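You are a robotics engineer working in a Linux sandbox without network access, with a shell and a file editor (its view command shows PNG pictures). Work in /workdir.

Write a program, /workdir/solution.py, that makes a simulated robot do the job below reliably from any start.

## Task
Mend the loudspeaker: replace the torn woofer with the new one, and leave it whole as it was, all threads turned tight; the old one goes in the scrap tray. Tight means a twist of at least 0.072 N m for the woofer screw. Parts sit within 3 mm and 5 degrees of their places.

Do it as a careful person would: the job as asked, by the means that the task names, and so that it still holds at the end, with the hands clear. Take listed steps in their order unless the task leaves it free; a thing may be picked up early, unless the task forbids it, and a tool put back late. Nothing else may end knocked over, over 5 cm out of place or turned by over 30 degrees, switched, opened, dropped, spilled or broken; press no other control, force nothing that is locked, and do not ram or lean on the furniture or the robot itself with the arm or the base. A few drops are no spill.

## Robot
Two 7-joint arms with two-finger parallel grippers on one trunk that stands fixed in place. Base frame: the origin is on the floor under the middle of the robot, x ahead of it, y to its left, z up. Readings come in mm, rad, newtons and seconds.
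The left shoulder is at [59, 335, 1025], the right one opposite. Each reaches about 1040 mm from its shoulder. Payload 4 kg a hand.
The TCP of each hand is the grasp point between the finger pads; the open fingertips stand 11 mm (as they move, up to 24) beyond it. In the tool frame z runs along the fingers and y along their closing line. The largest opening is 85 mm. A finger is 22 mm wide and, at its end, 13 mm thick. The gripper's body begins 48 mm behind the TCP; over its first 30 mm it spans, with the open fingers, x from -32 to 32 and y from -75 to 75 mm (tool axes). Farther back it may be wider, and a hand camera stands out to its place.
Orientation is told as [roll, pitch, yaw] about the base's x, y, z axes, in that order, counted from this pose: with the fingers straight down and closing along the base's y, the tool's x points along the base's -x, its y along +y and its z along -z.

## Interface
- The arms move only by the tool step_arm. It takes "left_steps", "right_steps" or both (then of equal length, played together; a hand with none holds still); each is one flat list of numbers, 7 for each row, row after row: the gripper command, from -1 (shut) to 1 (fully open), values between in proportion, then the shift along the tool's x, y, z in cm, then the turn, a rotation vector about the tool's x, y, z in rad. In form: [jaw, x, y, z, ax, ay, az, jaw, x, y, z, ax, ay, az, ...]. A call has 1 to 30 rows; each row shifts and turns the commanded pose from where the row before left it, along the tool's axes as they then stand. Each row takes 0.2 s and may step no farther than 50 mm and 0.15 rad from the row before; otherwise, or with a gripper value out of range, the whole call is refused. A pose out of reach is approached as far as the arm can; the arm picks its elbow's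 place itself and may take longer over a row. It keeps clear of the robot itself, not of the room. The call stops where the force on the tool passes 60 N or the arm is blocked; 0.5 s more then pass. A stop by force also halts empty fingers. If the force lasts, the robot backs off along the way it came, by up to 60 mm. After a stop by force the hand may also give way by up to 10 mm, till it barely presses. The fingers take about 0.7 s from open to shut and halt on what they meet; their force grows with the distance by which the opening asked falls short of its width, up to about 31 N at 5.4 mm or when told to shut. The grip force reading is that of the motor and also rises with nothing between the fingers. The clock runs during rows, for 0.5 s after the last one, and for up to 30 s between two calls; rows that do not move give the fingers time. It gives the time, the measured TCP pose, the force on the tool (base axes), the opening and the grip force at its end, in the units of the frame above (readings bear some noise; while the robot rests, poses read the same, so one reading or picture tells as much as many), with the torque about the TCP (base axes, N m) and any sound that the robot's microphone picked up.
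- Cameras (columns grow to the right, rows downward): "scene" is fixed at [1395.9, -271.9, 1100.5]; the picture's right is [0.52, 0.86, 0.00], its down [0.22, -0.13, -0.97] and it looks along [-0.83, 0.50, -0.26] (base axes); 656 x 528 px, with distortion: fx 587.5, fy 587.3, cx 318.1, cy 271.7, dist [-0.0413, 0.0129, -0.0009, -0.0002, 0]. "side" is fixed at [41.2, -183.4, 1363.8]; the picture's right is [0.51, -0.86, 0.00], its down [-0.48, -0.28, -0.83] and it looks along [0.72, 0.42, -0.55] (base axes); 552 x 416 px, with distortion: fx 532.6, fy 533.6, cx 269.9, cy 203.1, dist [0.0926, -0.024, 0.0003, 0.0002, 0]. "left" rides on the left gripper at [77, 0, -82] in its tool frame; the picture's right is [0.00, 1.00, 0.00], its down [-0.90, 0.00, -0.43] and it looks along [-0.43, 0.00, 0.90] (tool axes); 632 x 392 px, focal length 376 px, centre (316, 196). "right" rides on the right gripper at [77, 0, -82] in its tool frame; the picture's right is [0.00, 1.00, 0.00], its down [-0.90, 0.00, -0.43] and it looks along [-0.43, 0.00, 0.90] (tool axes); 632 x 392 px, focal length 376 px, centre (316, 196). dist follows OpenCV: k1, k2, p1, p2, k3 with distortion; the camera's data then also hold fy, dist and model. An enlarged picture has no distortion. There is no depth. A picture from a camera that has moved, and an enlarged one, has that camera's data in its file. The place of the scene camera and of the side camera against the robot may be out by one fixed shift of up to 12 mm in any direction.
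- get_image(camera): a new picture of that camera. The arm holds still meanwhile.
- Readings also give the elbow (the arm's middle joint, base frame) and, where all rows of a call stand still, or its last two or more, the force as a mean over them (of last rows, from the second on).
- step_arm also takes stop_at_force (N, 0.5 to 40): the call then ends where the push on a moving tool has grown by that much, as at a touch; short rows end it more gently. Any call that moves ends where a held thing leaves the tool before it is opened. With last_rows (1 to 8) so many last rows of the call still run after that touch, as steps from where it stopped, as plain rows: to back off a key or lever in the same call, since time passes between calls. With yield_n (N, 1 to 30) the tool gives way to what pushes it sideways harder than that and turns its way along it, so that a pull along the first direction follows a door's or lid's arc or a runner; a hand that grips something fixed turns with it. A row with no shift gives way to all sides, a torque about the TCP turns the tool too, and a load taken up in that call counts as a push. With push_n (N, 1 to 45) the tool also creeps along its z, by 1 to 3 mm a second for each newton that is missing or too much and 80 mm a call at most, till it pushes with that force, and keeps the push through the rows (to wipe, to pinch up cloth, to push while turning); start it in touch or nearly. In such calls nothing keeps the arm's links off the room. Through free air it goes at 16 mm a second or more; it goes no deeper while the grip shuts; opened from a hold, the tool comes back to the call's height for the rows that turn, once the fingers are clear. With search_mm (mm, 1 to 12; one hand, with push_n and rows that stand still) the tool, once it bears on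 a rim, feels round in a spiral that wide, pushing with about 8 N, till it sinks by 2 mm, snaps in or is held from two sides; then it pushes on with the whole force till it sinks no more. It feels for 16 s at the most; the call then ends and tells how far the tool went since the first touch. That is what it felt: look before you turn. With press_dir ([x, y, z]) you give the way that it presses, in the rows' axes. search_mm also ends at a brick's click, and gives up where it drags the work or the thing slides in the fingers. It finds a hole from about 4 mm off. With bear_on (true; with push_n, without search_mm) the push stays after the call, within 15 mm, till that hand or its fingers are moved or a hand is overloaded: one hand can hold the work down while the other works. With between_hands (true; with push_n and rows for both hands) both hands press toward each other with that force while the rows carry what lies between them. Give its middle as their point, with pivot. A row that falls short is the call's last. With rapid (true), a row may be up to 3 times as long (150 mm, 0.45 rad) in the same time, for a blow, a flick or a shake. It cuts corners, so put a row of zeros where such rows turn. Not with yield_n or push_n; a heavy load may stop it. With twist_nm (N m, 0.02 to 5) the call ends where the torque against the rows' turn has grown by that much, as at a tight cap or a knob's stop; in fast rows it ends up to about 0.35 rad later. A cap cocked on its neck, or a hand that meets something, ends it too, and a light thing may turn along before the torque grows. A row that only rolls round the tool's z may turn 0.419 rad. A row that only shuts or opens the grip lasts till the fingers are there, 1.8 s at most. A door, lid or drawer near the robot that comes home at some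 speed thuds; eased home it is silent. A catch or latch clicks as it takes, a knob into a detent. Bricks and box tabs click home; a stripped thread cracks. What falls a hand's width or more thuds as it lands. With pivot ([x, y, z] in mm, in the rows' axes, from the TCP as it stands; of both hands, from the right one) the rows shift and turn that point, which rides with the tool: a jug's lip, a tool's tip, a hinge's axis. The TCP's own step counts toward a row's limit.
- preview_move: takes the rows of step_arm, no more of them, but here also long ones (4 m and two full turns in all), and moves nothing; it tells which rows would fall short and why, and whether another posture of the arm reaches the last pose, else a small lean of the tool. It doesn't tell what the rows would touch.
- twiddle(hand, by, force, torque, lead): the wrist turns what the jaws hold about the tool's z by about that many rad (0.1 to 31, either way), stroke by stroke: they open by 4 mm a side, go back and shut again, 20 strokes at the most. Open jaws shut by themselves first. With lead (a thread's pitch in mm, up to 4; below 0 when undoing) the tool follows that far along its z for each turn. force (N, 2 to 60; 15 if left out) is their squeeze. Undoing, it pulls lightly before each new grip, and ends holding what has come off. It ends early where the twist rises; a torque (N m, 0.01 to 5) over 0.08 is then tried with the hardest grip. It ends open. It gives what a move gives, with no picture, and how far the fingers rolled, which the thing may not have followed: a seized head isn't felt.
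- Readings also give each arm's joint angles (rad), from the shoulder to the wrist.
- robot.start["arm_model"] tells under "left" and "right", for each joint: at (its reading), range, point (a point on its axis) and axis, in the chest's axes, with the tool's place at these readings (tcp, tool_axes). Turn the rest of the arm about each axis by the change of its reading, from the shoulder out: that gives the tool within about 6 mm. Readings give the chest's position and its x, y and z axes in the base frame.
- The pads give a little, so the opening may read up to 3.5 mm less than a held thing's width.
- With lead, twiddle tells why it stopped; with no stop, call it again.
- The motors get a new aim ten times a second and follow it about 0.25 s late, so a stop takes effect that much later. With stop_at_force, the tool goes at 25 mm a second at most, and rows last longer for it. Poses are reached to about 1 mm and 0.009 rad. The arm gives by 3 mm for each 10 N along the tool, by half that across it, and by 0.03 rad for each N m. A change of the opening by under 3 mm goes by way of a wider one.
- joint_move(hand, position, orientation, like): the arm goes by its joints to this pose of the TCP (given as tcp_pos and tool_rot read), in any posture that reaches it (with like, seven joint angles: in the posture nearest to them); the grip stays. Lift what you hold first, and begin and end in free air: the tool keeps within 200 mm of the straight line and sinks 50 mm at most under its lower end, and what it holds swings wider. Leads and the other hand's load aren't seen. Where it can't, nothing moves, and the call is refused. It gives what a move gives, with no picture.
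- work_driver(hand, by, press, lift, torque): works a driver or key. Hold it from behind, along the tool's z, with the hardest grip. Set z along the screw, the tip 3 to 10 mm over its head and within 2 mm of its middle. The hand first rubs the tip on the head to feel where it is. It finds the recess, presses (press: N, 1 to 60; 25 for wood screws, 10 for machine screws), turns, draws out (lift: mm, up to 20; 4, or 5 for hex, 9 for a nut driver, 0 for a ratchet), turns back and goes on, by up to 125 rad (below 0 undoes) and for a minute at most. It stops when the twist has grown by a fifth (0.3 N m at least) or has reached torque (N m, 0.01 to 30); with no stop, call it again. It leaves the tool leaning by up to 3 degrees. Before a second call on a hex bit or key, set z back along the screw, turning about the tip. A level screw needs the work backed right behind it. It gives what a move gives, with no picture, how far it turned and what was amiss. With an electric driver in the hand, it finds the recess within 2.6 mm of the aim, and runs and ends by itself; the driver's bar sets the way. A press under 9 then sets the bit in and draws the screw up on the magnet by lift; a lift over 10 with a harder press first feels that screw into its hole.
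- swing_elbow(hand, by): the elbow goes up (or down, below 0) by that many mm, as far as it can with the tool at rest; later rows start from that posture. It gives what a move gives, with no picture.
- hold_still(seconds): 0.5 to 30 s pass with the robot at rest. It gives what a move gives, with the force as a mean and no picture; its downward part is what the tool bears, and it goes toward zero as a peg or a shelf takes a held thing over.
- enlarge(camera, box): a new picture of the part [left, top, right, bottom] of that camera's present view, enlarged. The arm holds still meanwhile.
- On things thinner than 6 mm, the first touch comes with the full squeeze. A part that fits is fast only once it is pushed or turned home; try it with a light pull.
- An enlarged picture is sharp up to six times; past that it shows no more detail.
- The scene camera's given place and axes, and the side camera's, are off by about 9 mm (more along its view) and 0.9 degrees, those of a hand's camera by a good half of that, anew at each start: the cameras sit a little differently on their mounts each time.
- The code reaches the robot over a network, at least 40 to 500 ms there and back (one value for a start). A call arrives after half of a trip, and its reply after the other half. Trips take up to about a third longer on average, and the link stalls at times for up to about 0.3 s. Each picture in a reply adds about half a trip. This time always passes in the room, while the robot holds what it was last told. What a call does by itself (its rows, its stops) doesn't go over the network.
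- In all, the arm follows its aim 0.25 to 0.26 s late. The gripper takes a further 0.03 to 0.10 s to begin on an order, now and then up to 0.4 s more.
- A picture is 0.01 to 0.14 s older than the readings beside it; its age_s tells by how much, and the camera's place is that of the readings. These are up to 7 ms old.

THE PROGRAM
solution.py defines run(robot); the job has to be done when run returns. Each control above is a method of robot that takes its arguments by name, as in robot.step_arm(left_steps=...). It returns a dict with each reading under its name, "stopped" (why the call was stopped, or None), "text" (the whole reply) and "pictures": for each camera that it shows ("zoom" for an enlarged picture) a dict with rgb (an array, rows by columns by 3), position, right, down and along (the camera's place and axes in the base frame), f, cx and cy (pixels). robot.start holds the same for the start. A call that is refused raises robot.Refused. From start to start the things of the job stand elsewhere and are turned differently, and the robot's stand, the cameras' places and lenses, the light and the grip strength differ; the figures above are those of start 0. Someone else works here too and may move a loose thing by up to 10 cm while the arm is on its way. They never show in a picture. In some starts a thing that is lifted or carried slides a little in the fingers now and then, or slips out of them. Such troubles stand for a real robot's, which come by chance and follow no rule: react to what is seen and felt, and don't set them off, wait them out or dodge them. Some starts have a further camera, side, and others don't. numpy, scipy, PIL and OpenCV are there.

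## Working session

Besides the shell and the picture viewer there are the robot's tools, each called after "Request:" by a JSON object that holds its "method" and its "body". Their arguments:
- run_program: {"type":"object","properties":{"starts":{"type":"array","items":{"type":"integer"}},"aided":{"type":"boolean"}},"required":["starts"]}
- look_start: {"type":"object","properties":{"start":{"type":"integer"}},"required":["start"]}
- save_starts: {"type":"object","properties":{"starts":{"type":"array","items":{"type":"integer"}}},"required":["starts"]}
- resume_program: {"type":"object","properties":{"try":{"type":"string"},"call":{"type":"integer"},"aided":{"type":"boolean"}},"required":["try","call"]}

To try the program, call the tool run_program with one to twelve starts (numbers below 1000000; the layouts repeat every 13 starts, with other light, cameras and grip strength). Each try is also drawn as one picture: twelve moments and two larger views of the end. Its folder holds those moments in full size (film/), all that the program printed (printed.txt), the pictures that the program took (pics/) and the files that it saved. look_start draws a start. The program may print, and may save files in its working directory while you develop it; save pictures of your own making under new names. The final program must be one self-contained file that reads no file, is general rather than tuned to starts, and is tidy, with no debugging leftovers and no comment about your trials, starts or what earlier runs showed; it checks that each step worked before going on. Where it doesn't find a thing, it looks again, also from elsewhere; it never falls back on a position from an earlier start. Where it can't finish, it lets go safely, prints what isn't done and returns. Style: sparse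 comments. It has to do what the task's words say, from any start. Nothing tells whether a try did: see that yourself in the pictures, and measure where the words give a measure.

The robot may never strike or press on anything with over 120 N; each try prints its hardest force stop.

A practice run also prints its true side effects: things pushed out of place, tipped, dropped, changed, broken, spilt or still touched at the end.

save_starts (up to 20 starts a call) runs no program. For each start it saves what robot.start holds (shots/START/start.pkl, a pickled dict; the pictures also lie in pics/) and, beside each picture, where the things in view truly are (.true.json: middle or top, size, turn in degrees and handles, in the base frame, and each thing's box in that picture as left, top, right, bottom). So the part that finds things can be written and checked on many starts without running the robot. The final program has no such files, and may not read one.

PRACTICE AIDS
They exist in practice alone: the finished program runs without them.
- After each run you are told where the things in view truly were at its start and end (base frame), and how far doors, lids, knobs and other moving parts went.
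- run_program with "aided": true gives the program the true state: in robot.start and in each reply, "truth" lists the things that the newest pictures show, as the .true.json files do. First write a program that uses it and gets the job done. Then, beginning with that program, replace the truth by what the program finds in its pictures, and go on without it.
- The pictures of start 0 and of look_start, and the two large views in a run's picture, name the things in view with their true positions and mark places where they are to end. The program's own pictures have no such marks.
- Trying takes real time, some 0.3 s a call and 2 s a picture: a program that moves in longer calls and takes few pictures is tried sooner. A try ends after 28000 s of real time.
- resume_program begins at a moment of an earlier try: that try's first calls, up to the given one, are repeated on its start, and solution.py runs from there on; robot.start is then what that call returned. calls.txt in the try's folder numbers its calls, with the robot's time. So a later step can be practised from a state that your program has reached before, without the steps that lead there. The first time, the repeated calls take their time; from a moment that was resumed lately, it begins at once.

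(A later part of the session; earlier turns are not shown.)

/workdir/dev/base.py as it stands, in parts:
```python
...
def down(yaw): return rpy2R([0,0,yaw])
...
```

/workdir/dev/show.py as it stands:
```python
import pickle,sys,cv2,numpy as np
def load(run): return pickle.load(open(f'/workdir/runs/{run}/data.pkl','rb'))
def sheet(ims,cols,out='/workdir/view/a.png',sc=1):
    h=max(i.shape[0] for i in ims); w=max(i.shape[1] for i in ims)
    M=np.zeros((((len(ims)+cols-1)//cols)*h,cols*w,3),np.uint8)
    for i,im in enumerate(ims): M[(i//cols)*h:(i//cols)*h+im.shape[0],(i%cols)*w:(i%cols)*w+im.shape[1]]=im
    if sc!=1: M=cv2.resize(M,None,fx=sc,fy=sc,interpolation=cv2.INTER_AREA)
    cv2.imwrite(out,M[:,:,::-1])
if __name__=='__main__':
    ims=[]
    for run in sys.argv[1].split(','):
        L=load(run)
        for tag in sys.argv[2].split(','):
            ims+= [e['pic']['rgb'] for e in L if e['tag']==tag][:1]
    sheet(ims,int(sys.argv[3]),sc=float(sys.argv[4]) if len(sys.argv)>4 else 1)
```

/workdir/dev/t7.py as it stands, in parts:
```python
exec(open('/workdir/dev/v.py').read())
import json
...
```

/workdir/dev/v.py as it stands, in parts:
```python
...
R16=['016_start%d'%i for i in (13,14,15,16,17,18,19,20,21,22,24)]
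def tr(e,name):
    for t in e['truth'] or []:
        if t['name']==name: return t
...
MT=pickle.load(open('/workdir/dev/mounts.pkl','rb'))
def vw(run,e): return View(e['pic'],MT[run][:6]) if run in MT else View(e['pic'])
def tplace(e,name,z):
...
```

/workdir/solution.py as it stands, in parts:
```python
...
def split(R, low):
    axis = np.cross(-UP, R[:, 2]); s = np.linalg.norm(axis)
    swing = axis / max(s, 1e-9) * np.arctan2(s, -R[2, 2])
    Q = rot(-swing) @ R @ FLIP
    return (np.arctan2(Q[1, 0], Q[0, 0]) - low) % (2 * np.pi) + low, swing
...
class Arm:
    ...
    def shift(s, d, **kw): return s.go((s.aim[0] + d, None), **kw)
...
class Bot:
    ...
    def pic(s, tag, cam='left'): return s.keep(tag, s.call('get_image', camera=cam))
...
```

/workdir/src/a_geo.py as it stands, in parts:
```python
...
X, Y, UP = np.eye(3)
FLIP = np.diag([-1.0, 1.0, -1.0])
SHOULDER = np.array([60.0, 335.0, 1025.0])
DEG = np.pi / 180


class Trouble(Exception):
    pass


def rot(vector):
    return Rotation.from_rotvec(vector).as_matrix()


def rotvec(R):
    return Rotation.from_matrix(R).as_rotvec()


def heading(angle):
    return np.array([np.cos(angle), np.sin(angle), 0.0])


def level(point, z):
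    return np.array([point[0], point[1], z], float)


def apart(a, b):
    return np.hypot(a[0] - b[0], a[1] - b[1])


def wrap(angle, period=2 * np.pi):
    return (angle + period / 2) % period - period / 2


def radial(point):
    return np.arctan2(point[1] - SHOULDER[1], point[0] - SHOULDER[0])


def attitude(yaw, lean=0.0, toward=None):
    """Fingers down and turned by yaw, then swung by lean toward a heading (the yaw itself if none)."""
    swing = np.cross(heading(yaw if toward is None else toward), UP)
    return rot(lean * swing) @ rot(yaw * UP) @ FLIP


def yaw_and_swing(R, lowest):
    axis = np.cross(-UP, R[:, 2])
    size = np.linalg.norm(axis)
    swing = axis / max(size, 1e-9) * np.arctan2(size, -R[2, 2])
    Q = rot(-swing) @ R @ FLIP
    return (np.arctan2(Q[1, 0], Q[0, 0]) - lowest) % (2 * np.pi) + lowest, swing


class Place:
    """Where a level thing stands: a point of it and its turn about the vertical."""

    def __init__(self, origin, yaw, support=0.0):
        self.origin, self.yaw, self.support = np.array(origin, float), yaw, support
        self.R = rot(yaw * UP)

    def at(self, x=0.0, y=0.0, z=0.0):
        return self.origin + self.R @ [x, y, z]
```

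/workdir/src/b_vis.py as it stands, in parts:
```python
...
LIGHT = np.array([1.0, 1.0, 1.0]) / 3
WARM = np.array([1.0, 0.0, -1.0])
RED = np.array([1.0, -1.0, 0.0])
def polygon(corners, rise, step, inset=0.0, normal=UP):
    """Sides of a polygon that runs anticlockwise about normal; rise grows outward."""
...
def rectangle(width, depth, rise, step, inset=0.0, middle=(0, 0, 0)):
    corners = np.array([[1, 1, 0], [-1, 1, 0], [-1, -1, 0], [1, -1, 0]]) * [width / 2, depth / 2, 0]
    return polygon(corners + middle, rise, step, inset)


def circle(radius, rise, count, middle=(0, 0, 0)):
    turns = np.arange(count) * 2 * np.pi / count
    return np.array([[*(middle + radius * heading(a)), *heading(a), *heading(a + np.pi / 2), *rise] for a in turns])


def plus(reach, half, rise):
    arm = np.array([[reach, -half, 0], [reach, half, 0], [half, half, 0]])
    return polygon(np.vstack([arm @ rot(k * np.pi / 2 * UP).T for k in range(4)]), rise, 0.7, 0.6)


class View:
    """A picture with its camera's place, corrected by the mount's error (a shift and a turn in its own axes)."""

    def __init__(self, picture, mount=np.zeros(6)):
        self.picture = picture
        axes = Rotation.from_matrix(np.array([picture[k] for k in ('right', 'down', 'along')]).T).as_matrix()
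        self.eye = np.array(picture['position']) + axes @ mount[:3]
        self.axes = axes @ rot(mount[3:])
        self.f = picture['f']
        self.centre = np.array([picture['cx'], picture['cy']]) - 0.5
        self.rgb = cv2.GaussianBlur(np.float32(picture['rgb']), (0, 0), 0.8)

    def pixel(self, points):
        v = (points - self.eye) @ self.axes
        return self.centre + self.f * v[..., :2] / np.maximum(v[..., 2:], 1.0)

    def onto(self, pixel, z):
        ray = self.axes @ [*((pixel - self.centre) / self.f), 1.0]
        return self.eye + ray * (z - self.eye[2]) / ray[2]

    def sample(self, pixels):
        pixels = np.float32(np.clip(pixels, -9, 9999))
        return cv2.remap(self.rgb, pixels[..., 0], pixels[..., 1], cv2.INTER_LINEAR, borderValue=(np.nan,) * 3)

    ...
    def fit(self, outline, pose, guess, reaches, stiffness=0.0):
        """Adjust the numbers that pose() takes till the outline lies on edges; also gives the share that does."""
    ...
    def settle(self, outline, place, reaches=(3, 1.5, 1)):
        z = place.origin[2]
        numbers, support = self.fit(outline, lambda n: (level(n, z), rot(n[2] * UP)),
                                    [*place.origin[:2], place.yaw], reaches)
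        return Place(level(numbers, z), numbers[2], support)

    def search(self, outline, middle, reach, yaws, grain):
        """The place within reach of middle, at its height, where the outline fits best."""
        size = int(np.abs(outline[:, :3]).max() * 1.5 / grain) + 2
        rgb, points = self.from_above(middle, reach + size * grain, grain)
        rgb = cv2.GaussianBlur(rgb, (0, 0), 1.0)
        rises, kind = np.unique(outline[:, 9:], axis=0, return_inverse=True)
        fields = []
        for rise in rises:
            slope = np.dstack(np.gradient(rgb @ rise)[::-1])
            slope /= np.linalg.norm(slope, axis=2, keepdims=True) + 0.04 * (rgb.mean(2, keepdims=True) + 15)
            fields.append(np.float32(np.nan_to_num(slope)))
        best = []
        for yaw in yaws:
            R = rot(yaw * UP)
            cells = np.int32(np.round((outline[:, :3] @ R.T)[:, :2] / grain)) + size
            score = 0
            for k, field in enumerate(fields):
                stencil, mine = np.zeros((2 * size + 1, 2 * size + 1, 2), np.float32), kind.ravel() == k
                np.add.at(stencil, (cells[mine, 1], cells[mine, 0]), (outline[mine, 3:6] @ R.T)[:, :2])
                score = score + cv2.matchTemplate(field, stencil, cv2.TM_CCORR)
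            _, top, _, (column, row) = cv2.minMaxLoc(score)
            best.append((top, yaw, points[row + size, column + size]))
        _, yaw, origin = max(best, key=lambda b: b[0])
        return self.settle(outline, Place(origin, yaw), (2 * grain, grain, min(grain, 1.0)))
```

```bash
cd /workdir && python - <<'EOF'
s=open('src/b_vis.py').read()
s=s.replace('''    """A picture with its camera's place, corrected by the mount's error (a shift and a turn in its own axes)."""

    def __init__(self, picture, mount=np.zeros(6)):
        self.picture = picture
        axes = Rotation.from_matrix(np.array([picture[k] for k in ('right', 'down', 'along')]).T).as_matrix()
        self.eye = np.array(picture['position']) + axes @ mount[:3]
        self.axes = axes @ rot(mount[3:])
''','''    """A picture of the left hand's camera. mount: its shift and turn in its own axes, and a fixed shift."""

    def __init__(self, picture, mount):
        self.picture = picture
        axes = Rotation.from_matrix(np.array([picture[k] for k in ('right', 'down', 'along')]).T).as_matrix()
        told = picture['position'] + mount[6:]
        self.eye, self.axes = told + axes @ mount[:3], axes @ rot(mount[3:6])
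        self.tool_axes = axes @ CAMERA_AXES.T
        self.tcp = told - self.tool_axes @ CAMERA_AT
''')
s=s.replace('''    def onto(self, pixel, z):''','''    def in_hand(self, origin, R):
        return self.tool_axes.T @ (origin - self.tcp), self.tool_axes.T @ R

    def in_room(self, origin, R):
        return self.tcp + self.tool_axes @ origin, self.tool_axes @ R

    def onto(self, pixel, z):''')
s=s.replace('''    def search(self, outline''','''    def settle_free(self, outline, origin, R, reaches, stiffness):
        """As settle, for a thing that may also be tilted, higher or lower."""
        middle = outline[:, :3].mean(0)

        def pose(n):
            turned = R @ rot(n[3:] / 100)
            return origin + R @ (middle + n[:3]) - turned @ middle, turned

        numbers, support = self.fit(outline, pose, np.zeros(6), reaches, stiffness)
        return *pose(numbers), support

    def search(self, outline''')
s=s.replace('''def plus(reach, half, rise):
    arm = np.array([[reach, -half, 0], [reach, half, 0], [half, half, 0]])
    return polygon(np.vstack([arm @ rot(k * np.pi / 2 * UP).T for k in range(4)]), rise, 0.7, 0.6)
''','''def plus(reach, half, rise, z=0.0):
    arm = np.array([[reach, -half, z], [reach, half, z], [half, half, z]])
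    return polygon(np.vstack([arm @ rot(k * np.pi / 2 * UP).T for k in range(4)]), rise, 0.7, 0.6)


CROSS = plus(5, 1.12, -Y)
DRIVER = np.vstack([polygon([[21.1, -13, 126], [21.1, 13, 126], [21.1, 13, 190], [21.1, -13, 190]], X, 1, 1.5, X),
                    plus(5, 1.12, -Y, DRIVER_LENGTH)])
BLOCK_HOLE = circle(5, LIGHT, 24)
CONE = circle(34.15, WARM, 72)
WOOFER = np.vstack([CONE, rectangle(97.8, 97.8, X + WARM / 2, 3, 9)])
BOX = np.vstack([circle(33.3, LIGHT, 60, (0, 102, 1.5)), rectangle(150, 230, WARM, 6, 3, (0, 40, 0))])
CABINET = np.vstack([BOX, rectangle(100, 100, LIGHT, 5, 8, (0, 0, 0.5))])
OPEN_CABINET = np.vstack([BOX] + [circle(4, -WARM, 16, (x, y, -3)) for x, y in CORNERS])
TRAY = rectangle(170, 170, -RED, 6, 15)
''')
open('src/b_vis.py','w').write(s)
s=open('src/a_geo.py').read()
s=s.replace('''DEG = np.pi / 180
''','''DEG = np.pi / 180
CAMERA_AT = np.array([76.9, 0.0, -81.6])
CAMERA_AXES = np.array([[0, 1, 0], [-0.90259, 0, -0.43051], [-0.43051, 0, 0.90259]]).T
FINGERTIPS = np.array([0.0, 0.0, 22.0])

# Sizes of the parts in mm. The cabinet's own frame lies on its upper face, in the middle of the woofer.
CABINET_HEIGHT, WOOFER_HEIGHT, BLOCK_HEIGHT, TRAY_HEIGHT, TRAY_FLOOR, HOLE_DEPTH = 130, 51, 70, 30, 4, 64
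DRIVER_LENGTH, BAR_HEIGHT, SCREW_LENGTH = 220.25, 102, 16
FLANGE, TIGHT_HEAD, LOOSE_HEAD = 1, 5, 10
CORNERS = [(-39, 39), (39, -39), (39, 39), (-39, -39)]
PARKING = {(-39, 39): (-55, 136), (39, 39): (55, 136), (39, -39): (55, 86), (-39, -39): (-55, 86)}
''')
s=s.replace('''class Trouble(Exception):
    pass
''','''class Trouble(Exception):
    pass


class Slipped(Trouble):
    pass
''')
s=s.replace('''class Place:''','''def around(step, count):
    """No offset first, then rings of offsets."""
    rings = [step * ring * heading(k * np.pi / (2 * ring) + k % 2 * np.pi * (ring == 2))
             for ring in (1, 2) for k in range(4 * ring)]
    return ([np.zeros(3)] + rings)[:count]


class Place:''')
open('src/a_geo.py','w').write(s)
EOF
cat > src/c_arm.py <<'EOF'
class Arm:
    def __init__(self, robot, side, lowest_yaw):
        self.robot, self.side, self.lowest_yaw = robot, side, lowest_yaw
        self.reading, self.jaw = robot.start, 1.0
        self.aim = self.pose()

    def read(self, name):
        return np.array(self.reading[self.side + '_' + name], float)

    def pose(self):
        return self.read('tcp_pos'), Rotation.from_euler('xyz', self.read('tool_rot')).as_matrix() @ FLIP

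    def at(self, point):
        position, R = self.pose()
        return position + R @ point

    def rows(self, way, step, turn):
        (position, R), rows = self.aim, []
        for goal, Q in way:
            Q = R if Q is None else Q
            (yaw, swing), (new_yaw, new_swing) = (yaw_and_swing(M, self.lowest_yaw) for M in (R, Q))
            angle = abs(new_yaw - yaw) + np.linalg.norm(new_swing - swing)
            count = int(np.ceil(max(1, np.linalg.norm(goal - position) / step, angle / turn)))
            for t in np.arange(1, count + 1) / count:
                N = rot(swing + t * (new_swing - swing)) @ rot((yaw + t * (new_yaw - yaw)) * UP) @ FLIP
                rows.append([self.jaw, *(R.T @ (goal - position) / count / 10), *rotvec(R.T @ N)])
                R = N
            position = np.array(goal, float)
        self.aim = position, R
        return rows

    def play(self, way=(), step=40, turn=0.14, rest=1, **options):
        """Run through the poses of way; tells why the arm stopped early, if it did."""
        rows = self.rows(way, step, turn) + [[self.jaw, 0, 0, 0, 0, 0, 0]] * rest
        for first in range(0, len(rows), 30):
            steps = [float(v) for row in rows[first:first + 30] for v in row]
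            self.reading = self.robot.step_arm(**{self.side + '_steps': steps}, **options)
            stopped = self.reading['stopped'] or ('out of reach' if 'out of reach' in self.reading['text'] else None)
            if stopped:
                self.aim = self.pose()
                if 'left the tool' in stopped:
                    raise Slipped('the hand lost what it held')
                return stopped
        return None

    def go(self, *way, step=40, trust=0.3):
        goal = way[-1][0], next((R for _, R in way[::-1] if R is not None), self.aim[1])
        stopped = self.play(way, step)
        if stopped == 'out of reach':
            stopped = self.play([goal], step)
        position, R = self.pose()
        miss, tilt = position - goal[0], rotvec(R @ goal[1].T)
        if stopped and (stopped != 'out of reach' or np.linalg.norm(miss) > 15):
            raise Trouble(f'the {self.side} arm did not get there: {stopped}')
        if stopped or np.linalg.norm(miss) > 2.5 or np.linalg.norm(tilt) > 0.015:
            trust = 1.0
        self.aim = goal[0] + trust * miss, rot(trust * tilt) @ goal[1]

    def put(self, point, target, R, within=0.5, tries=4):
        for _ in range(tries):
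            self.go((target - R @ point, R), step=15, trust=0.5)
            miss = self.at(point) - target
            if np.hypot(*miss[:2]) < within and abs(miss[2]) < 2 * within:
                return

    def feel(self, shift, force, step):
        """Shift till something is touched; tells whether it was."""
        return bool(self.play([(self.aim[0] + shift, None)], step, stop_at_force=force))

    def rise(self, by, step=15):
        self.go((self.aim[0] + by * UP, None), step=step)

    def above(self, point, z):
        """The waypoint straight up that brings point to the height z, unless it is higher already."""
        position, R = self.aim
        return position + max(0.0, z - (position + R @ point)[2]) * UP, None

    def set_jaw(self, width):
        self.jaw = width / 42.5 - 1

    def grip(self, width, rest=4):
        self.set_jaw(width)
        self.play(rest=rest)
        return self.read('width')

    def press(self, force, way=(), **options):
        stopped = self.play(way, push_n=force, press_dir=[float(v) for v in self.pose()[1].T @ -UP], **options)
        self.aim = self.pose()[0], self.aim[1]
        return stopped

    def twist(self, point, angle, turn, force, torque):
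        """Press down and turn about the vertical through point; tells whether that torque came up."""
        position, R = self.aim
        turned = rot(angle * UP) @ R
        way = [(position + R @ point - turned @ point, turned)]
        return 'torque' in (self.press(force, way, turn=turn, rest=0, twist_nm=torque) or '')


EOF
cat > src/d_job.py <<'EOF'
class Job:
    LOOKOUTS = [(400, 220), (400, -20), (640, 60), (420, 400), (620, -160), (660, 260), (820, 40), (330, -200)]
    CALIBRATION = [(15, 0, 0, 280, 316, 90), (15, 15, 0, 175, 316, 120), (15, -20, 0, 200, 500, 70),
                   (60, 0, 20, 280, 110, 90), (100, 15, 0, 190, 130, 100), (100, -20, 0, 280, 316, 230),
                   (150, 0, -20, 270, 530, 110), (190, 10, 0, 165, 316, 60), (190, -20, 0, 260, 200, 170)]
    HEAD_IN_HAND = np.array([5.0, 0.0, 18.0])

    def __init__(self, robot):
        self.robot = robot
        self.hand, self.helper = Arm(robot, 'left', -0.9), Arm(robot, 'right', -2.0)
        self.mount, self.table = np.zeros(9), 740.0
        self.holding = self.cabinet = self.dock = self.tip = self.driver_axes = None
        self.green_side = 1

    # Looking

    def picture(self):
        return View(self.robot.get_image(camera='left')['pictures']['left'], self.mount)

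    def enlarged(self, point, reach):
        position, R = self.hand.pose()
        v = (CAMERA_AXES.T @ (R.T @ (point - position) - CAMERA_AT) - self.mount[:3]) @ rot(self.mount[3:6])
        half = np.clip(reach * 376 / v[2], 33, 196)
        column, row = np.clip([316, 196] + 376 * v[:2] / v[2], half, [632 - half, 392 - half])
        box = [int(column - half), int(row - half), int(column + half), int(row + half)]
        return View(self.robot.enlarge(camera='left', box=box)['pictures']['zoom'], self.mount)

    @staticmethod
    def viewpoint(point, R, distance, column=316, row=120):
        """The hand's pose from which point shows at that pixel."""
        ray = CAMERA_AXES @ [(column - 316) / 376, (row - 196) / 376, 1]
        return point - R @ (CAMERA_AT + distance * ray / np.linalg.norm(ray)), R

    def travel(self, pose, point=FINGERTIPS, clear=255):
        """Go to a pose with point at least that high above the table on the way."""
        z = self.table + clear
        position, R = pose
        over = position + max(0.0, z - (position + R @ point)[2]) * UP
        self.hand.go(self.hand.above(point, z), (over, R), pose)

    def overhead(self, point, lean=15, turn=0.0):
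        """An attitude with the camera on the far side, from where it looks nearly straight down."""
        toward = radial(point) + turn
        return attitude(toward + np.pi, lean * DEG, toward)

    def scan(self, name, outline, height, yaws, grain, enough, near=None):
        """Look over the table from one place after another till the outline shows."""
        spots = sorted(self.LOOKOUTS, key=lambda spot: apart(spot, near))
        for spot in spots:
            middle = level(spot, self.table + height)
            R = attitude(radial(spot) + 0.5, 5 * DEG * max(-3, (apart(spot, SHOULDER) - 520) / 50))
            try:
                self.travel(self.viewpoint(middle, R, 480 - 0.8 * height, row=130))
            except Trouble:
                continue
            place = self.picture().search(outline, middle, 330 - 0.6 * height, yaws, grain)
            if place.support > enough:
                return place
        raise Trouble(f'{name} is nowhere to be seen')

    def spot(self, view, outline, place, enough, yaws, grain=2.0):
        """The place in view of a thing last seen at place, which may have been moved since; else None."""
        found = view.settle(outline, place, (4, 1.5, 1))
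        if found.support < enough:
            found = view.search(outline, place.origin, 130, yaws, grain)
        return found if found.support >= enough else None

    def find_cabinet(self, outline=CABINET, overhead=False):
        yaws = np.arange(0, 360, 6) * DEG
        for attempt in range(4):
            if self.cabinet is None or attempt > 1 and not self.holding:
                self.cabinet = self.scan('the loudspeaker', outline, CABINET_HEIGHT, yaws, 3, 0.4, (620, 50))
            middle = self.cabinet.at(0, 40)
            if self.holding == 'driver':
                R = self.upright(radial(middle) + 0.65)
                position, R = self.viewpoint(middle, R, 320 + 40 * attempt, 505, 70)
                position[2] = max(position[2], middle[2] + 45 - (R @ self.tip)[2])
                self.travel((position, R), self.tip, CABINET_HEIGHT + 45)
            else:
                R = self.overhead(middle) if overhead else attitude(radial(middle) + 0.5, 14 * DEG)
                self.travel(self.viewpoint(middle, R, 250 + 40 * attempt), clear=CABINET_HEIGHT + 70)
            view = self.picture()
            found = self.spot(view, outline, self.cabinet, 0.55, yaws)
            if found:
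                moved, self.cabinet = apart(found.origin, self.cabinet.origin), found
                if moved < 25:
                    return view
        raise Trouble('the loudspeaker cannot be made out')

    def find_driver(self):
        place = self.scan('the electric driver', CROSS, BLOCK_HEIGHT - HOLE_DEPTH + DRIVER_LENGTH,
                          np.arange(0, 90, 15) * DEG, 0.7, 0.75, (380, 230))
        self.dock = Place(level(place.origin, self.table + BLOCK_HEIGHT), wrap(place.yaw, np.pi / 2))
        return place.origin

    def calibrate(self):
        """Find the camera's true seat and the table's height from several views of the cross on the driver."""
        for _ in range(3):
            self.mount = np.zeros(9)
            cross, sights, offsets = self.find_driver(), [], []
            for yaw, tilt, roll, distance, column, row in self.CALIBRATION:
                R = Rotation.from_euler('xyz', [roll, -tilt, yaw], degrees=True).as_matrix() @ FLIP
                self.hand.go(self.viewpoint(cross, R, distance, column, row))
                view = self.enlarged(cross, 35)
                offsets.append(self.hand.pose()[0] - view.tcp)
                place = view.search(CROSS, cross, 25, np.arange(0, 90, 15) * DEG, 0.5)
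                if place.support > 0.7:
                    sights.append((view, (view.pixel(place.origin) - view.centre) / view.f))

            def misses(n):
                seen = [((n[6:] - v.eye) @ v.axes - n[:3]) @ rot(n[3:6]) for v, _ in sights]
                errors = [p[:2] - slope * p[2] for p, (_, slope) in zip(seen, sights)]
                return np.concatenate(errors + [n[:3] / 40, n[3:6] / 0.08])

            result = least_squares(misses, [0, 0, 0, 0, 0, 0, *cross], x_scale='jac')
            if len(sights) >= 8 and abs(result.fun[:-6]).max() < 0.7:
                self.mount = np.append(result.x[:6], np.median(offsets, 0))
                cross = result.x[6:] + self.mount[6:]
                self.table = cross[2] - DRIVER_LENGTH + HOLE_DEPTH - BLOCK_HEIGHT
                self.dock = Place(level(cross, self.table + BLOCK_HEIGHT), self.dock.yaw)
                return
        raise Trouble("the hand's camera could not be calibrated")

    # Moving

    def get_ready(self):
        self.helper.go((self.helper.aim[0] + [0, -30, 30], None), (np.array([300, -430, 1150]), attitude(-0.6)))
        self.hand.go(self.hand.above(np.zeros(3), 1130))
        self.hand.reading = self.robot.joint_move(hand='left', position=[430.0, 130.0, 1150.0],
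                                                  orientation=[0.0, 0.0, 0.3], like=[0.5, 0.3, 0, 1.3, 0, 1.5, 2.3])
        self.hand.aim = self.hand.pose()

    def feed(self, point, goal, R, start, slack, offsets, force, within):
        """Lower a held thing's point to goal, trying a little aside wherever it stops short."""
        hand, height = self.hand, start
        for offset in offsets:
            hand.put(point, goal + offset + height * UP, R, within)
            hand.feel(-(height + 1) * UP, force, 1.2)
            short = hand.at(point)[2] - goal[2]
            if short < slack:
                return True
            height = short + 2
            hand.rise(2.5)
        return False

    # The driver

    def upright(self, yaw):
        """The hand's attitude at that yaw that holds the driver straight up."""
        return rot((yaw + np.pi) * UP) @ self.driver_axes.T

    def measure_driver(self, view):
        tip, R = view.in_room(self.tip, self.driver_axes)
        grip = tip + 207 * R[:, 2]
        for slide, tilt in sorted(((s, t) for s in (0, -8, 8, -16, 16) for t in (0, -7, 7, -14, 14, -22, 22)),
                                  key=lambda guess: np.hypot(*guess)):
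            Q = R @ rot(tilt * DEG * Y)
            origin, Q, support = view.settle_free(DRIVER, grip + (slide - 207) * Q[:, 2], Q, (4, 1.5, 0.7), 0.02)
            if support > 0.7:
                self.tip, self.driver_axes = view.in_hand(origin, Q)
                return
        raise Slipped('the driver is not in the hand as it should be')

    def station(self, yaw):
        """A free place in front of the robot where both hands can meet."""
        R = self.upright(yaw)
        return np.array([340, 0, self.table + 140]) - R @ self.tip, R

    def take_driver(self):
        hand = self.hand
        for attempt in range(4):
            if attempt > 1:
                self.find_driver()
            R = attitude(self.dock.yaw + np.pi, 24 * DEG)
            tip = self.dock.at(z=-HOLE_DEPTH)
            hand.set_jaw(70)
            self.travel((tip + 247 * UP, R))
            view = self.picture()
            tip, axes, support = view.settle_free(DRIVER, tip, self.dock.R, (6, 2, 0.7), 0.02)
            if support < 0.7:
                continue
            grip, yaw = tip + 207 * axes[:, 2], np.arctan2(axes[1, 0], axes[0, 0])
            self.dock = Place(level(tip + HOLE_DEPTH * axes[:, 2], self.dock.origin[2]), yaw)
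            R = attitude(yaw + np.pi, 24 * DEG)
            hand.go((grip + 36 * UP, R))
            if hand.feel(-34 * UP, 5, 5):
                continue
            hand.put(np.zeros(3), grip, R, 0.7, 3)
            if not 38 < hand.grip(0, 5) < 47:
                hand.grip(70)
                continue
            self.holding = 'driver'
            position, R = hand.pose()
            self.tip, self.driver_axes = R.T @ (tip - position), R.T @ axes
            hand.rise(HOLE_DEPTH + 30, 12)
            self.measure_driver(self.picture())
            hand.go(self.hand.above(self.tip, self.table + 140), self.station(np.pi / 2))
            return
        raise Trouble('the driver could not be taken')

    def stow_driver(self):
        hand = self.hand
        self.travel(self.station(np.pi / 2), self.tip, 175)
        for attempt in range(3):
            R = self.upright(self.dock.yaw + np.pi)
            position, R = self.viewpoint(self.dock.origin, R, 320 + 30 * attempt, 150, 50)
            position[2] = max(position[2], self.table + 110 - (R @ self.tip)[2])
            hand.go(hand.above(self.tip, self.table + 110), (position, R))
            self.measure_driver(self.picture())
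            hole = self.enlarged(self.dock.origin, 40).search(BLOCK_HOLE, self.dock.origin, 10 + 20 * attempt, [0], 0.5)
            if hole.support < 0.6:
                continue
            R = self.upright(self.dock.yaw + np.pi)
            hand.go((hole.at(z=35) - R @ self.tip, R))
            if self.feed(self.tip, hole.at(z=-20), R, 23, 2, around(1.2, 9), 3, 0.6):
                hand.feel((22 - HOLE_DEPTH + 3) * UP, 4, 4)
                hand.feel(-6 * UP, 3, 1.5)
                hand.grip(68)
                self.holding = None
                self.dock = Place(hole.origin, self.dock.yaw)
                hand.rise(60)
                return
        raise Trouble('the driver could not be put back')

    def green_shows(self):
        view = self.picture()
        self.measure_driver(view)
        tip, R = view.in_room(self.tip, self.driver_axes)
        for side in (1, -1):
            spots = np.array([[[0, side * y, BAR_HEIGHT + z] for y in range(24, 33)] for z in range(-6, 7, 2)])
            red, green, blue = np.nan_to_num(view.sample(view.pixel(tip + spots @ R.T))).transpose(2, 0, 1)
            if np.mean(green > 1.3 * np.maximum(red, blue) + 5) > 0.2:
                self.green_side = side
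                return True
        return False

    def set_way(self, inward):
        """The driver turns screws in while the green end of its bar is pushed in."""
        hand, helper, push = self.hand, self.helper, heading(110 * DEG)
        for attempt in range(4):
            if self.green_shows() != inward:
                return
            side = self.green_side * (1 if inward or attempt % 2 else -1)
            self.travel(self.station((20 if side > 0 else 200) * DEG), self.tip, 140)
            self.measure_driver(self.picture())
            position, R = hand.pose()
            bar = position + R @ (self.tip + (BAR_HEIGHT - 5) * self.driver_axes[:, 2])
            R, rest = attitude(-70 * DEG, 80 * DEG, 110 * DEG), helper.aim
            outside = bar - 130 * push - R @ FINGERTIPS, R
            helper.set_jaw(0)
            helper.go(outside)
            helper.put(FINGERTIPS, bar - 42 * push, R, 1.0, 2)
            helper.feel((17 + attempt) * push, 7, 1.5)
            helper.go(outside, rest)
        raise Trouble("the driver's bar could not be set")

    def seat_bit(self, corner, height):
        """Set the bit into the screw whose head stands at that height; gives the head's place."""
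        hand = self.hand
        for _ in range(2):
            self.measure_driver(self.find_cabinet())
            head = self.cabinet.at(*corner, height)
            R = self.upright(radial(head) + 0.6)
            self.travel((head + 12 * UP - R @ self.tip, R), self.tip, CABINET_HEIGHT + 40)
            for offset in around(1.1, 5):
                hand.put(self.tip, head + offset + 3 * UP, R, 0.6)
                hand.press(3, rest=7)
                miss = hand.at(self.tip) - head
                if -3.5 < miss[2] < -1.3 and np.hypot(*miss[:2]) < 2.2:
                    return head
                hand.rise(5 - miss[2])
        raise Trouble('the bit did not go into a screw')

    def undo(self, corner):
        hand = self.hand
        for _ in range(2):
            self.seat_bit(corner, TIGHT_HEAD)
            heights = [hand.at(self.tip)[2]]
            for rows in (6, 12, 6, 6, 6):
                hand.press(13, rest=rows)
                heights.append(hand.at(self.tip)[2])
                if heights[-1] - heights[-2] < 0.4:
                    break
            hand.rise(30, 10)
            if heights[-1] - heights[0] > 3:
                return
        raise Trouble('a screw did not come undone')

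    def tighten(self, corner):
        """Run the screw down till the twist rises, then prove the twist by hand with the motor at rest."""
        hand = self.hand
        head = self.seat_bit(corner, LOOSE_HEAD)
        start, R = hand.at(self.tip)[2], hand.aim[1]
        hand.press(12, rest=8)
        for _ in range(3):
            hand.twist(self.tip, -0.147, 0.005, 10, 0.13)
            for _ in range(3):
                held = hand.twist(self.tip, -0.175, 0.03, 4, 0.11) and hand.read('torque')[2] > 0.1
                if held and start - hand.at(self.tip)[2] > 3.5:
                    hand.rise(30, 10)
                    return
            hand.rise(10)
            self.seat_bit(corner, TIGHT_HEAD)
        raise Trouble('a screw did not come tight')

    # The screws

    def screw_attitude(self, place, x, y):
        """Beside the tweeter on the near side, the camera is swung away from the tool block."""
        return attitude(radial(place) + (1.2 if x < 0 and y > 60 else 0.5), 17 * DEG)

    def pick_screw(self, x, y, height):
        """Take the upright screw whose head stands at that height; gives its tip in the hand's axes."""
        hand = self.hand
        for _ in range(3):
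            hand.set_jaw(24)
            self.find_cabinet()
            head = self.cabinet.at(x, y, height - 2)
            R = self.screw_attitude(head, x, y)
            self.travel((head + 14 * UP - R @ self.HEAD_IN_HAND, R), clear=CABINET_HEIGHT + 45)
            self.enlarged(head, 20)
            if hand.feel(-12 * UP, 3, 3):
                continue
            hand.put(self.HEAD_IN_HAND, head, R, 0.5)
            if not 7.5 < hand.grip(0) < 10.5:
                hand.grip(24)
                continue
            self.holding = 'screw'
            position, R = hand.pose()
            tip = R.T @ (head - (SCREW_LENGTH - 2) * UP - position)
            tip[1] = 0
            if not hand.feel(12 * UP, 6, 3):
                hand.go(hand.above(tip, self.cabinet.origin[2] + 30), step=15)
                self.enlarged(hand.at(tip), 20)
                return tip
            hand.grip(24)
            self.holding = None
        raise Trouble('a screw could not be picked up')

    def release_screw(self):
        self.hand.grip(24)
        self.holding = None
        self.hand.rise(30, 10)

    def park_screw(self, corner):
        hand = self.hand
        tip = self.pick_screw(*corner, LOOSE_HEAD)
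        spot = self.cabinet.at(*PARKING[corner])
        R = self.screw_attitude(spot, *PARKING[corner])
        self.travel((spot + 8 * UP - R @ tip, R), tip, CABINET_HEIGHT + 30)
        hand.put(tip, spot + 2 * UP, R, 0.7)
        hand.feel(-4 * UP, 1.5, 0.7)
        self.release_screw()
        self.enlarged(spot + 8 * UP, 20)

    def insert_screw(self, corner):
        tip = self.pick_screw(*PARKING[corner], SCREW_LENGTH)
        goal = self.cabinet.at(*corner, LOOSE_HEAD - SCREW_LENGTH)
        R = self.screw_attitude(goal, *corner)
        self.travel((goal + 16 * UP - R @ tip, R), tip, CABINET_HEIGHT + 30)
        self.enlarged(self.hand.at(tip), 20)
        if not self.feed(tip, goal, R, 9, 1.3, around(0.8, 13), 1.5, 0.4):
            raise Trouble('a screw did not go into its hole')
        self.release_screw()
        self.enlarged(goal + 10 * UP, 20)

    # The woofers

    def lift_woofer(self, place, attitude_for):
        """Take a woofer by its plug; gives its middle and axes in the hand's axes."""
        hand, yaws = self.hand, np.arange(0, 90, 6) * DEG
        for attempt in range(5):
            R = attitude_for(place)
            hand.set_jaw(34)
            self.travel((place.at(z=36 + 60 * (attempt % 2)) - R @ FINGERTIPS, R))
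            found = self.spot(self.picture(), WOOFER, place, 0.5, yaws)
            if not found:
                if attempt:
                    place = self.scan('the woofer', WOOFER, place.origin[2] - self.table, yaws, 2, 0.7, place.origin)
                continue
            moved, place = apart(found.origin, place.origin), found
            if moved > 6:
                continue
            R = attitude_for(place)
            hand.go((place.at(z=24) - R @ FINGERTIPS, R), step=15)
            if hand.feel(-20 * UP, 4, 4):
                continue
            hand.put(FINGERTIPS, place.at(z=2), R, 0.6, 3)
            if not 16 < hand.grip(0) < 23:
                hand.grip(34)
                continue
            self.holding = 'woofer'
            position, R = hand.pose()
            held = R.T @ (place.origin - position), R.T @ place.R
            if hand.feel(12 * UP, 14, 3):
                raise Trouble('the woofer does not come free')
            hand.rise(50, 10)
            return held
        raise Trouble('the woofer could not be taken')

    def measure_woofer(self, view, held):
        origin, R, support = view.settle_free(WOOFER, *view.in_room(*held), (5, 1.5, 0.7), 0.05)
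        if support < 0.4:
            raise Slipped('the woofer is not in the hand as it should be')
        return view.in_hand(origin, R)

    def carry(self, point, target, R):
        z = self.table + CABINET_HEIGHT + SCREW_LENGTH + WOOFER_HEIGHT + 18
        self.hand.go(self.hand.above(point, z), (level(target, z) - R @ point, R), step=25)

    def release_woofer(self):
        self.hand.grip(34)
        self.holding = None
        self.hand.rise(45)

    def find_tray(self):
        yaws = np.arange(0, 90, 6) * DEG
        tray = self.scan('the scrap tray', TRAY, TRAY_HEIGHT, yaws, 3, 0.45, (820, 40))
        return tray

    def scrap_old_woofer(self):
        hand, yaws = self.hand, np.arange(0, 90, 6) * DEG
        tray = self.find_tray()
        self.find_cabinet(overhead=True)
        old = Place(self.cabinet.at(z=FLANGE), self.cabinet.yaw)
        held = self.lift_woofer(old, lambda place: self.overhead(place.origin, 28))
        for _ in range(3):
            goal = level(tray.origin - 18 * heading(radial(tray.origin)), self.table + TRAY_FLOOR + WOOFER_HEIGHT)
            R = self.overhead(goal, 28)
            self.carry(held[0], goal, R)
            hand.go((goal + 70 * UP - R @ held[0], R), step=25)
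            view = self.picture()
            held = self.measure_woofer(view, held)
            found = self.spot(view, TRAY, tray, 0.25, yaws, 3)
            if found and apart(found.origin, tray.origin) < 15:
                break
            tray = found or tray
        else:
            raise Trouble('the scrap tray cannot be made out')
        hand.feel(-62 * UP, 4, 5)
        hand.feel(-14 * UP, 3, 2)
        self.release_woofer()
        if self.picture().settle(CONE, Place(goal, 0), (12, 4, 1.5)).support < 0.5:
            raise Trouble('the torn woofer is not seen in the tray')

    def fit_new_woofer(self):
        hand, yaws = self.hand, np.arange(0, 90, 6) * DEG
        self.find_cabinet(OPEN_CABINET, overhead=True)
        new = self.scan('the new woofer', WOOFER, WOOFER_HEIGHT, yaws, 2, 0.7, (420, 0))
        toward = radial(self.cabinet.origin)

        def attitude_for(place):
            turn = wrap(self.cabinet.yaw - place.yaw, np.pi / 2)
            return attitude(toward - turn + np.pi, 15 * DEG, toward - turn)

        held = self.lift_woofer(new, attitude_for)
        nominal = attitude(toward + np.pi, 15 * DEG, toward)

        def square(held):
            axis = nominal @ held[1][:, 0]
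            yaw = np.arctan2(axis[1], axis[0])
            return rot((yaw + wrap(self.cabinet.yaw - yaw, np.pi / 2)) * UP) @ held[1].T

        for _ in range(4):
            self.carry(held[0], self.cabinet.origin, square(held))
            view = self.picture()
            held = self.measure_woofer(view, held)
            found = self.spot(view, BOX, self.cabinet, 0.25, self.cabinet.yaw + np.arange(-30, 31, 5) * DEG)
            if not found or apart(found.origin, self.cabinet.origin) > 2:
                self.cabinet = found or self.cabinet
                continue
            goal, R = self.cabinet.at(z=FLANGE), square(held)
            hand.put(held[0], goal + (WOOFER_HEIGHT + 5) * UP, R, 1.0, 2)
            if hand.feel((6 - WOOFER_HEIGHT) * UP, 3, 4):
                continue
            held = self.measure_woofer(self.picture(), held)
            if self.feed(held[0], goal, square(held), 5, 1.2, around(0.8, 9), 3, 0.4):
                break
        else:
            raise Trouble('the new woofer did not go into its seat')
        self.release_woofer()
        view = self.find_cabinet(overhead=True)
        cone = view.settle(CONE, Place(self.cabinet.at(z=FLANGE), 0))
        if cone.support < 0.6 or apart(cone.origin, self.cabinet.origin) > 2:
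            raise Trouble('the new woofer does not sit in its place')

    def mend(self):
        self.get_ready()
        self.calibrate()
        self.find_cabinet()
        self.take_driver()
        self.set_way(inward=False)
        for corner in CORNERS:
            self.undo(corner)
        self.stow_driver()
        for corner in PARKING:
            self.park_screw(corner)
        self.scrap_old_woofer()
        self.fit_new_woofer()
        for corner in reversed(PARKING):
            self.insert_screw(corner)
        self.take_driver()
        self.set_way(inward=True)
        for corner in CORNERS:
            self.tighten(corner)
        self.travel(self.station(np.pi / 2), self.tip, 175)
        self.set_way(inward=False)
        self.stow_driver()
        self.find_cabinet()
        self.hand.rise(60)


def run(robot):
    job = Job(robot)
    try:
        job.mend()
        print('done')
    except (Trouble, robot.Refused) as trouble:
        print('not done:', trouble)
EOF
cat > dev/shim.py <<'EOF'


# ---------------------------------------------------------------- debug shim
import sys, pickle, time, traceback
np.set_printoptions(suppress=True, precision=2, linewidth=220)
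_T = {}; _S = []; _N = [0, 0.0]; _JOB = []
def say(*a):
    with open('log.txt', 'a') as f: f.write(' '.join(str(v) for v in a) + '\n')
def _stack():
    f = sys._getframe(1); names = []
    while f:
        n = f.f_code.co_name
        if hasattr(Job, n) and not n.startswith('_') and n not in ('mend', 'picture', 'enlarged', 'travel'): names.append(n)
        f = f.f_back
    return '/'.join(names[::-1])
def _learn(rep):
    sc = [t for t in rep.get('truth') or [] if t['name'] == 'woofer screw']
    if 'truth' in rep: _S[:] = sc
    for t in rep.get('truth') or []: _T[t['name']] = dict(t, n=_N[0])
class Spy:
    def __init__(s, robot): s.r = robot; s.start = robot.start; s.Refused = robot.Refused; s.last = robot.start; _learn(robot.start)
    def __getattr__(s, name):
        def call(**kw):
            rep = getattr(s.r, name)(**kw); _N[0] += 1; _learn(rep); tag = _stack()
            if 'left_tcp_pos' in rep:
                s.last = rep; _N[1] = rep['clock']; side = 'right' if 'right_steps' in kw else 'left'
                m = [l[:150] for l in rep['text'].split('\n') if l and not l.startswith(('left_', 'right_', 'chest', 'clock', 'truth')) and 'allow a turn' not in l]
                m = ['TOUCH' if 'changed by as much' in l else 'TWIST ' + l[:18] if 'torque grew' in l else l for l in m]
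                o = {k: v for k, v in kw.items() if not k.endswith('_steps') and k != 'press_dir'}
                say(' ', _N[0], '%.0f' % rep['clock'], tag, side[0], len(kw.get(side + '_steps', [])) // 7, o or '', np.array(rep[side + '_tcp_pos']), 'F', np.array(rep[side + '_force']), 'Tz', rep[side + '_torque'][2], 'w', rep[side + '_width'], '!! ' + str(m) if m else '')
            else:
                j = _JOB[0]; pic = list(rep['pictures'].values())[0]; pic = dict(pic, rgb=cv2.imencode('.png', pic['rgb'])[1])
                with open('data.pkl', 'ab') as f:
                    pickle.dump(dict(n=_N[0], tag=tag, kind=name, pic=pic, truth=rep.get('truth'), mount=j.mount, table=j.table, cabinet=j.cabinet and (j.cabinet.origin, j.cabinet.yaw), read={k: v for k, v in s.last.items() if k.startswith(('left_', 'right_'))}), f)
                say(' ', _N[0], name, tag)
            return rep
        return call
def _wrap(cls, name, after):
    inner = getattr(cls, name)
    def outer(s, *a, **k):
        r = inner(s, *a, **k)
        try: after(s, r, *a, **k)
        except Exception as e: say('shim', name, repr(e))
        return r
    setattr(cls, name, outer)
def _name(o): return next((k for k, v in globals().items() if v is o), '?')
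def _cab(j, r, *a, **k):
    t = _T['spare loudspeaker']; c = Place(level(t['centre'], 870), t['yaw'] * DEG).at(0, -40)
    say('# cabinet', j.cabinet.origin, '%.2f' % (j.cabinet.yaw / DEG), 'sup %.2f' % j.cabinet.support, 'err', j.cabinet.origin - c, t['yaw'], 'screws', [((j.cabinet.R.T @ (s['centre'] - j.cabinet.origin)).round(1).tolist(), s['tilt']) for s in _S])
def _drv(j, r, view):
    t = _T.get('electric cross screwdriver shaft'); tip = view.in_room(j.tip, j.driver_axes)[0]
    say('# driver', j.tip, j.driver_axes[:, 2], 'err', tip - t['pivot'] if t and t['n'] == _N[0] else None)
def _wfr(j, r, view, held):
    o, R = view.in_room(*r)
    t = min((_T[n] for n in ('new woofer', 'torn woofer') if n in _T), key=lambda t: np.linalg.norm(t['centre'] - o))
    say('# woofer', r[0], 'moved', r[0] - held[0], 'tilt', R[:2, 2] / DEG, 'err', o - t['centre'] - 18 * UP, t['tilt'], 'yaw %.1f' % (np.arctan2(R[1, 0], R[0, 0]) / DEG), t['yaw'])
def _press(a, r, *x, **k):
    j = _JOB[0]; tip = a.at(j.tip); c = j.cabinet; q = c.R.T @ (tip - c.origin); q[:2] -= 39 * np.sign(q[:2]); say('#    tip', q)
def _put(a, r, point, target, *x, **k): say('#    put miss', a.at(point) - target)
_wrap(Job, 'find_cabinet', _cab); _wrap(Job, 'measure_driver', _drv); _wrap(Job, 'measure_woofer', _wfr); _wrap(Arm, 'press', _press); _wrap(Arm, 'put', _put)
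_wrap(Job, 'calibrate', lambda j, r: say('# mount', j.mount * [1, 1, 1, 1e3, 1e3, 1e3, 1, 1, 1], 'table %.2f' % j.table, j.dock.origin, j.dock.yaw / DEG))
_wrap(Job, 'feed', lambda j, r, point, goal, *a: say('# feed', r, j.hand.at(point) - goal))
_wrap(Job, 'take_driver', lambda j, r: say('# dock', j.dock.origin, j.dock.yaw / DEG))
_wrap(View, 'search', lambda v, r, o, *a: say('# search', _name(o), r.origin, '%.1f' % (r.yaw / DEG), 'sup %.2f' % r.support))
_wrap(View, 'settle', lambda v, r, o, *a: say('#    settle', _name(o), r.origin, '%.1f' % (r.yaw / DEG), 'sup %.2f' % r.support) if sys._getframe(2).f_code.co_name != 'search' else None)
_wrap(View, 'settle_free', lambda v, r, o, *a: say('#    free', _name(o), r[0], 'sup %.2f' % r[2]))
_wrap(Job, '__init__', lambda j, r, *a: _JOB.insert(0, j))
_run = run
_print = print
def print(*a): say('PRINT', *a); _print(*a)
def run(robot):
    try: _run(Spy(robot))
    except Exception: say(traceback.format_exc()); raise
EOF
cat > dev/build.sh <<'EOF'
#!/bin/bash
cd /workdir
cat src/[a-z]_*.py > solution.py
[ "$1" = debug ] && cat dev/shim.py >> solution.py
[ -n "$2" ] && cat "$2" >> solution.py
python -c "import runpy; runpy.run_path('solution.py')" && wc -l solution.py
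EOF
chmod +x dev/build.sh; dev/build.sh debug
python - <<'EOF'
s=open('/workdir/dev/v.py').read()
s=s.replace("View(e['pic'],MT[run][:6]) if run in MT else View(e['pic'])","View(e['pic'],e['mount'] if 'mount' in e else np.r_[MT[run][:6],0,0,0] if run in MT else np.zeros(9))")
s+='''
def load(run):
    out=[]
    with open(f'/workdir/runs/{run}/data.pkl','rb') as f:
        while True:
            try: e=pickle.load(f)
            except EOFError: break
            if isinstance(e,list): return e
            e['pic']['rgb']=cv2.imdecode(e['pic']['rgb'],1); out.append(e)
    return out
'''
open('/workdir/dev/v.py','w').write(s)
EOF
cat > dev/t8.py <<'EOF'
exec(open('/workdir/dev/v.py').read())
Y90=np.arange(0,90,6)*DEG
for run in R16:
    L=load(run); e=L[0]; v=vw(run,e); out=[]
    for name,o,z,mid,reach,yaws,g in (('electric cross screwdriver',CROSS,966,(400,220),195,np.arange(0,90,15)*DEG,0.7),('torn woofer',CABINET,870,(620,50),250,np.arange(0,360,6)*DEG,3),('new woofer',WOOFER,791,(400,-20),300,Y90,2),('scrap tray',TRAY,770,(820,40),310,Y90,3)):
        t=time.time(); p=v.search(o,level(mid,z),reach,yaws,g); t=time.time()-t
        T=tr(e,name); out.append('%s %s %.2f %.1fs'%(name[:4],(p.origin-T.get('centre',T.get('top')))[:2].round(1) if T else None,p.support,t))
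    print(run,*out,sep=' | ')
EOF
python dev/t8.py
```

```text
947 solution.py
016_start13 | elec [-0.   0.1] 1.00 0.3s | torn [-1.   0.1] 0.79 1.3s | new  [-1.   0.2] 0.99 0.4s | scra [-1.5 -1. ] 0.71 0.2s
016_start14 | elec [-0.4  0.2] 0.88 0.4s | torn [-0.7  0.2] 0.74 1.4s | new  [-0.3  0. ] 0.87 0.4s | scra [-1.8 -0.2] 0.51 0.1s
016_start15 | elec [-0.3 -0.2] 1.00 0.3s | torn [-1.  -0.7] 0.67 1.4s | new  [-1.1 -0. ] 0.86 0.5s | scra [-2.1 -0.8] 0.60 0.2s
016_start16 | elec [0.5 0.2] 0.60 0.4s | torn [ 0.5 -0.3] 0.80 1.7s | new  [0.2 0.1] 0.88 0.6s | scra [-0.6 -1.1] 0.67 0.2s
016_start17 | elec [ 0.8 -0.1] 1.00 0.4s | torn [ 0.2 -0.7] 0.71 1.6s | new  [-0.2 -0.2] 0.86 0.5s | scra [-0.5  0.3] 0.42 0.2s
016_start18 | elec [242.  188.5] 0.35 0.4s | torn [ 0.2 -0.5] 0.65 1.2s | new  [288.  -24.4] 0.32 0.4s | scra [20.9  0.3] 0.47 0.1s
016_start19 | elec [-0.   1.9] 1.00 0.3s | torn [-0.7  1.3] 0.75 1.2s | new  [-0.9  1.5] 0.90 0.4s | scra [-1.5  1.1] 0.60 0.1s
016_start20 | elec [0.4 0.2] 1.00 0.3s | torn [-1.   0.1] 0.82 1.2s | new  [-0.1  0.1] 0.98 0.4s | scra [-1.6 -0.2] 0.64 0.2s
016_start21 | elec [0.5 0.7] 1.00 0.3s | torn [-0.4  0.5] 0.78 1.2s | new  [0.3 0.7] 0.89 0.4s | scra [ 0.2 -0.9] 0.64 0.2s
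016_start22 | elec [-0.7  0. ] 0.78 0.3s | torn [-0.9 -1.1] 0.69 1.3s | new  [-0.6 -0.1] 0.95 0.4s | scra [-1.8 -1.6] 0.67 0.1s
016_start24 | elec [0.1 0. ] 1.00 0.3s | torn [-0.6 -0.5] 0.65 1.2s | new  [-0.7 -0.1] 0.83 0.4s | scra [ 0.3 -1. ] 0.47 0.1s
```

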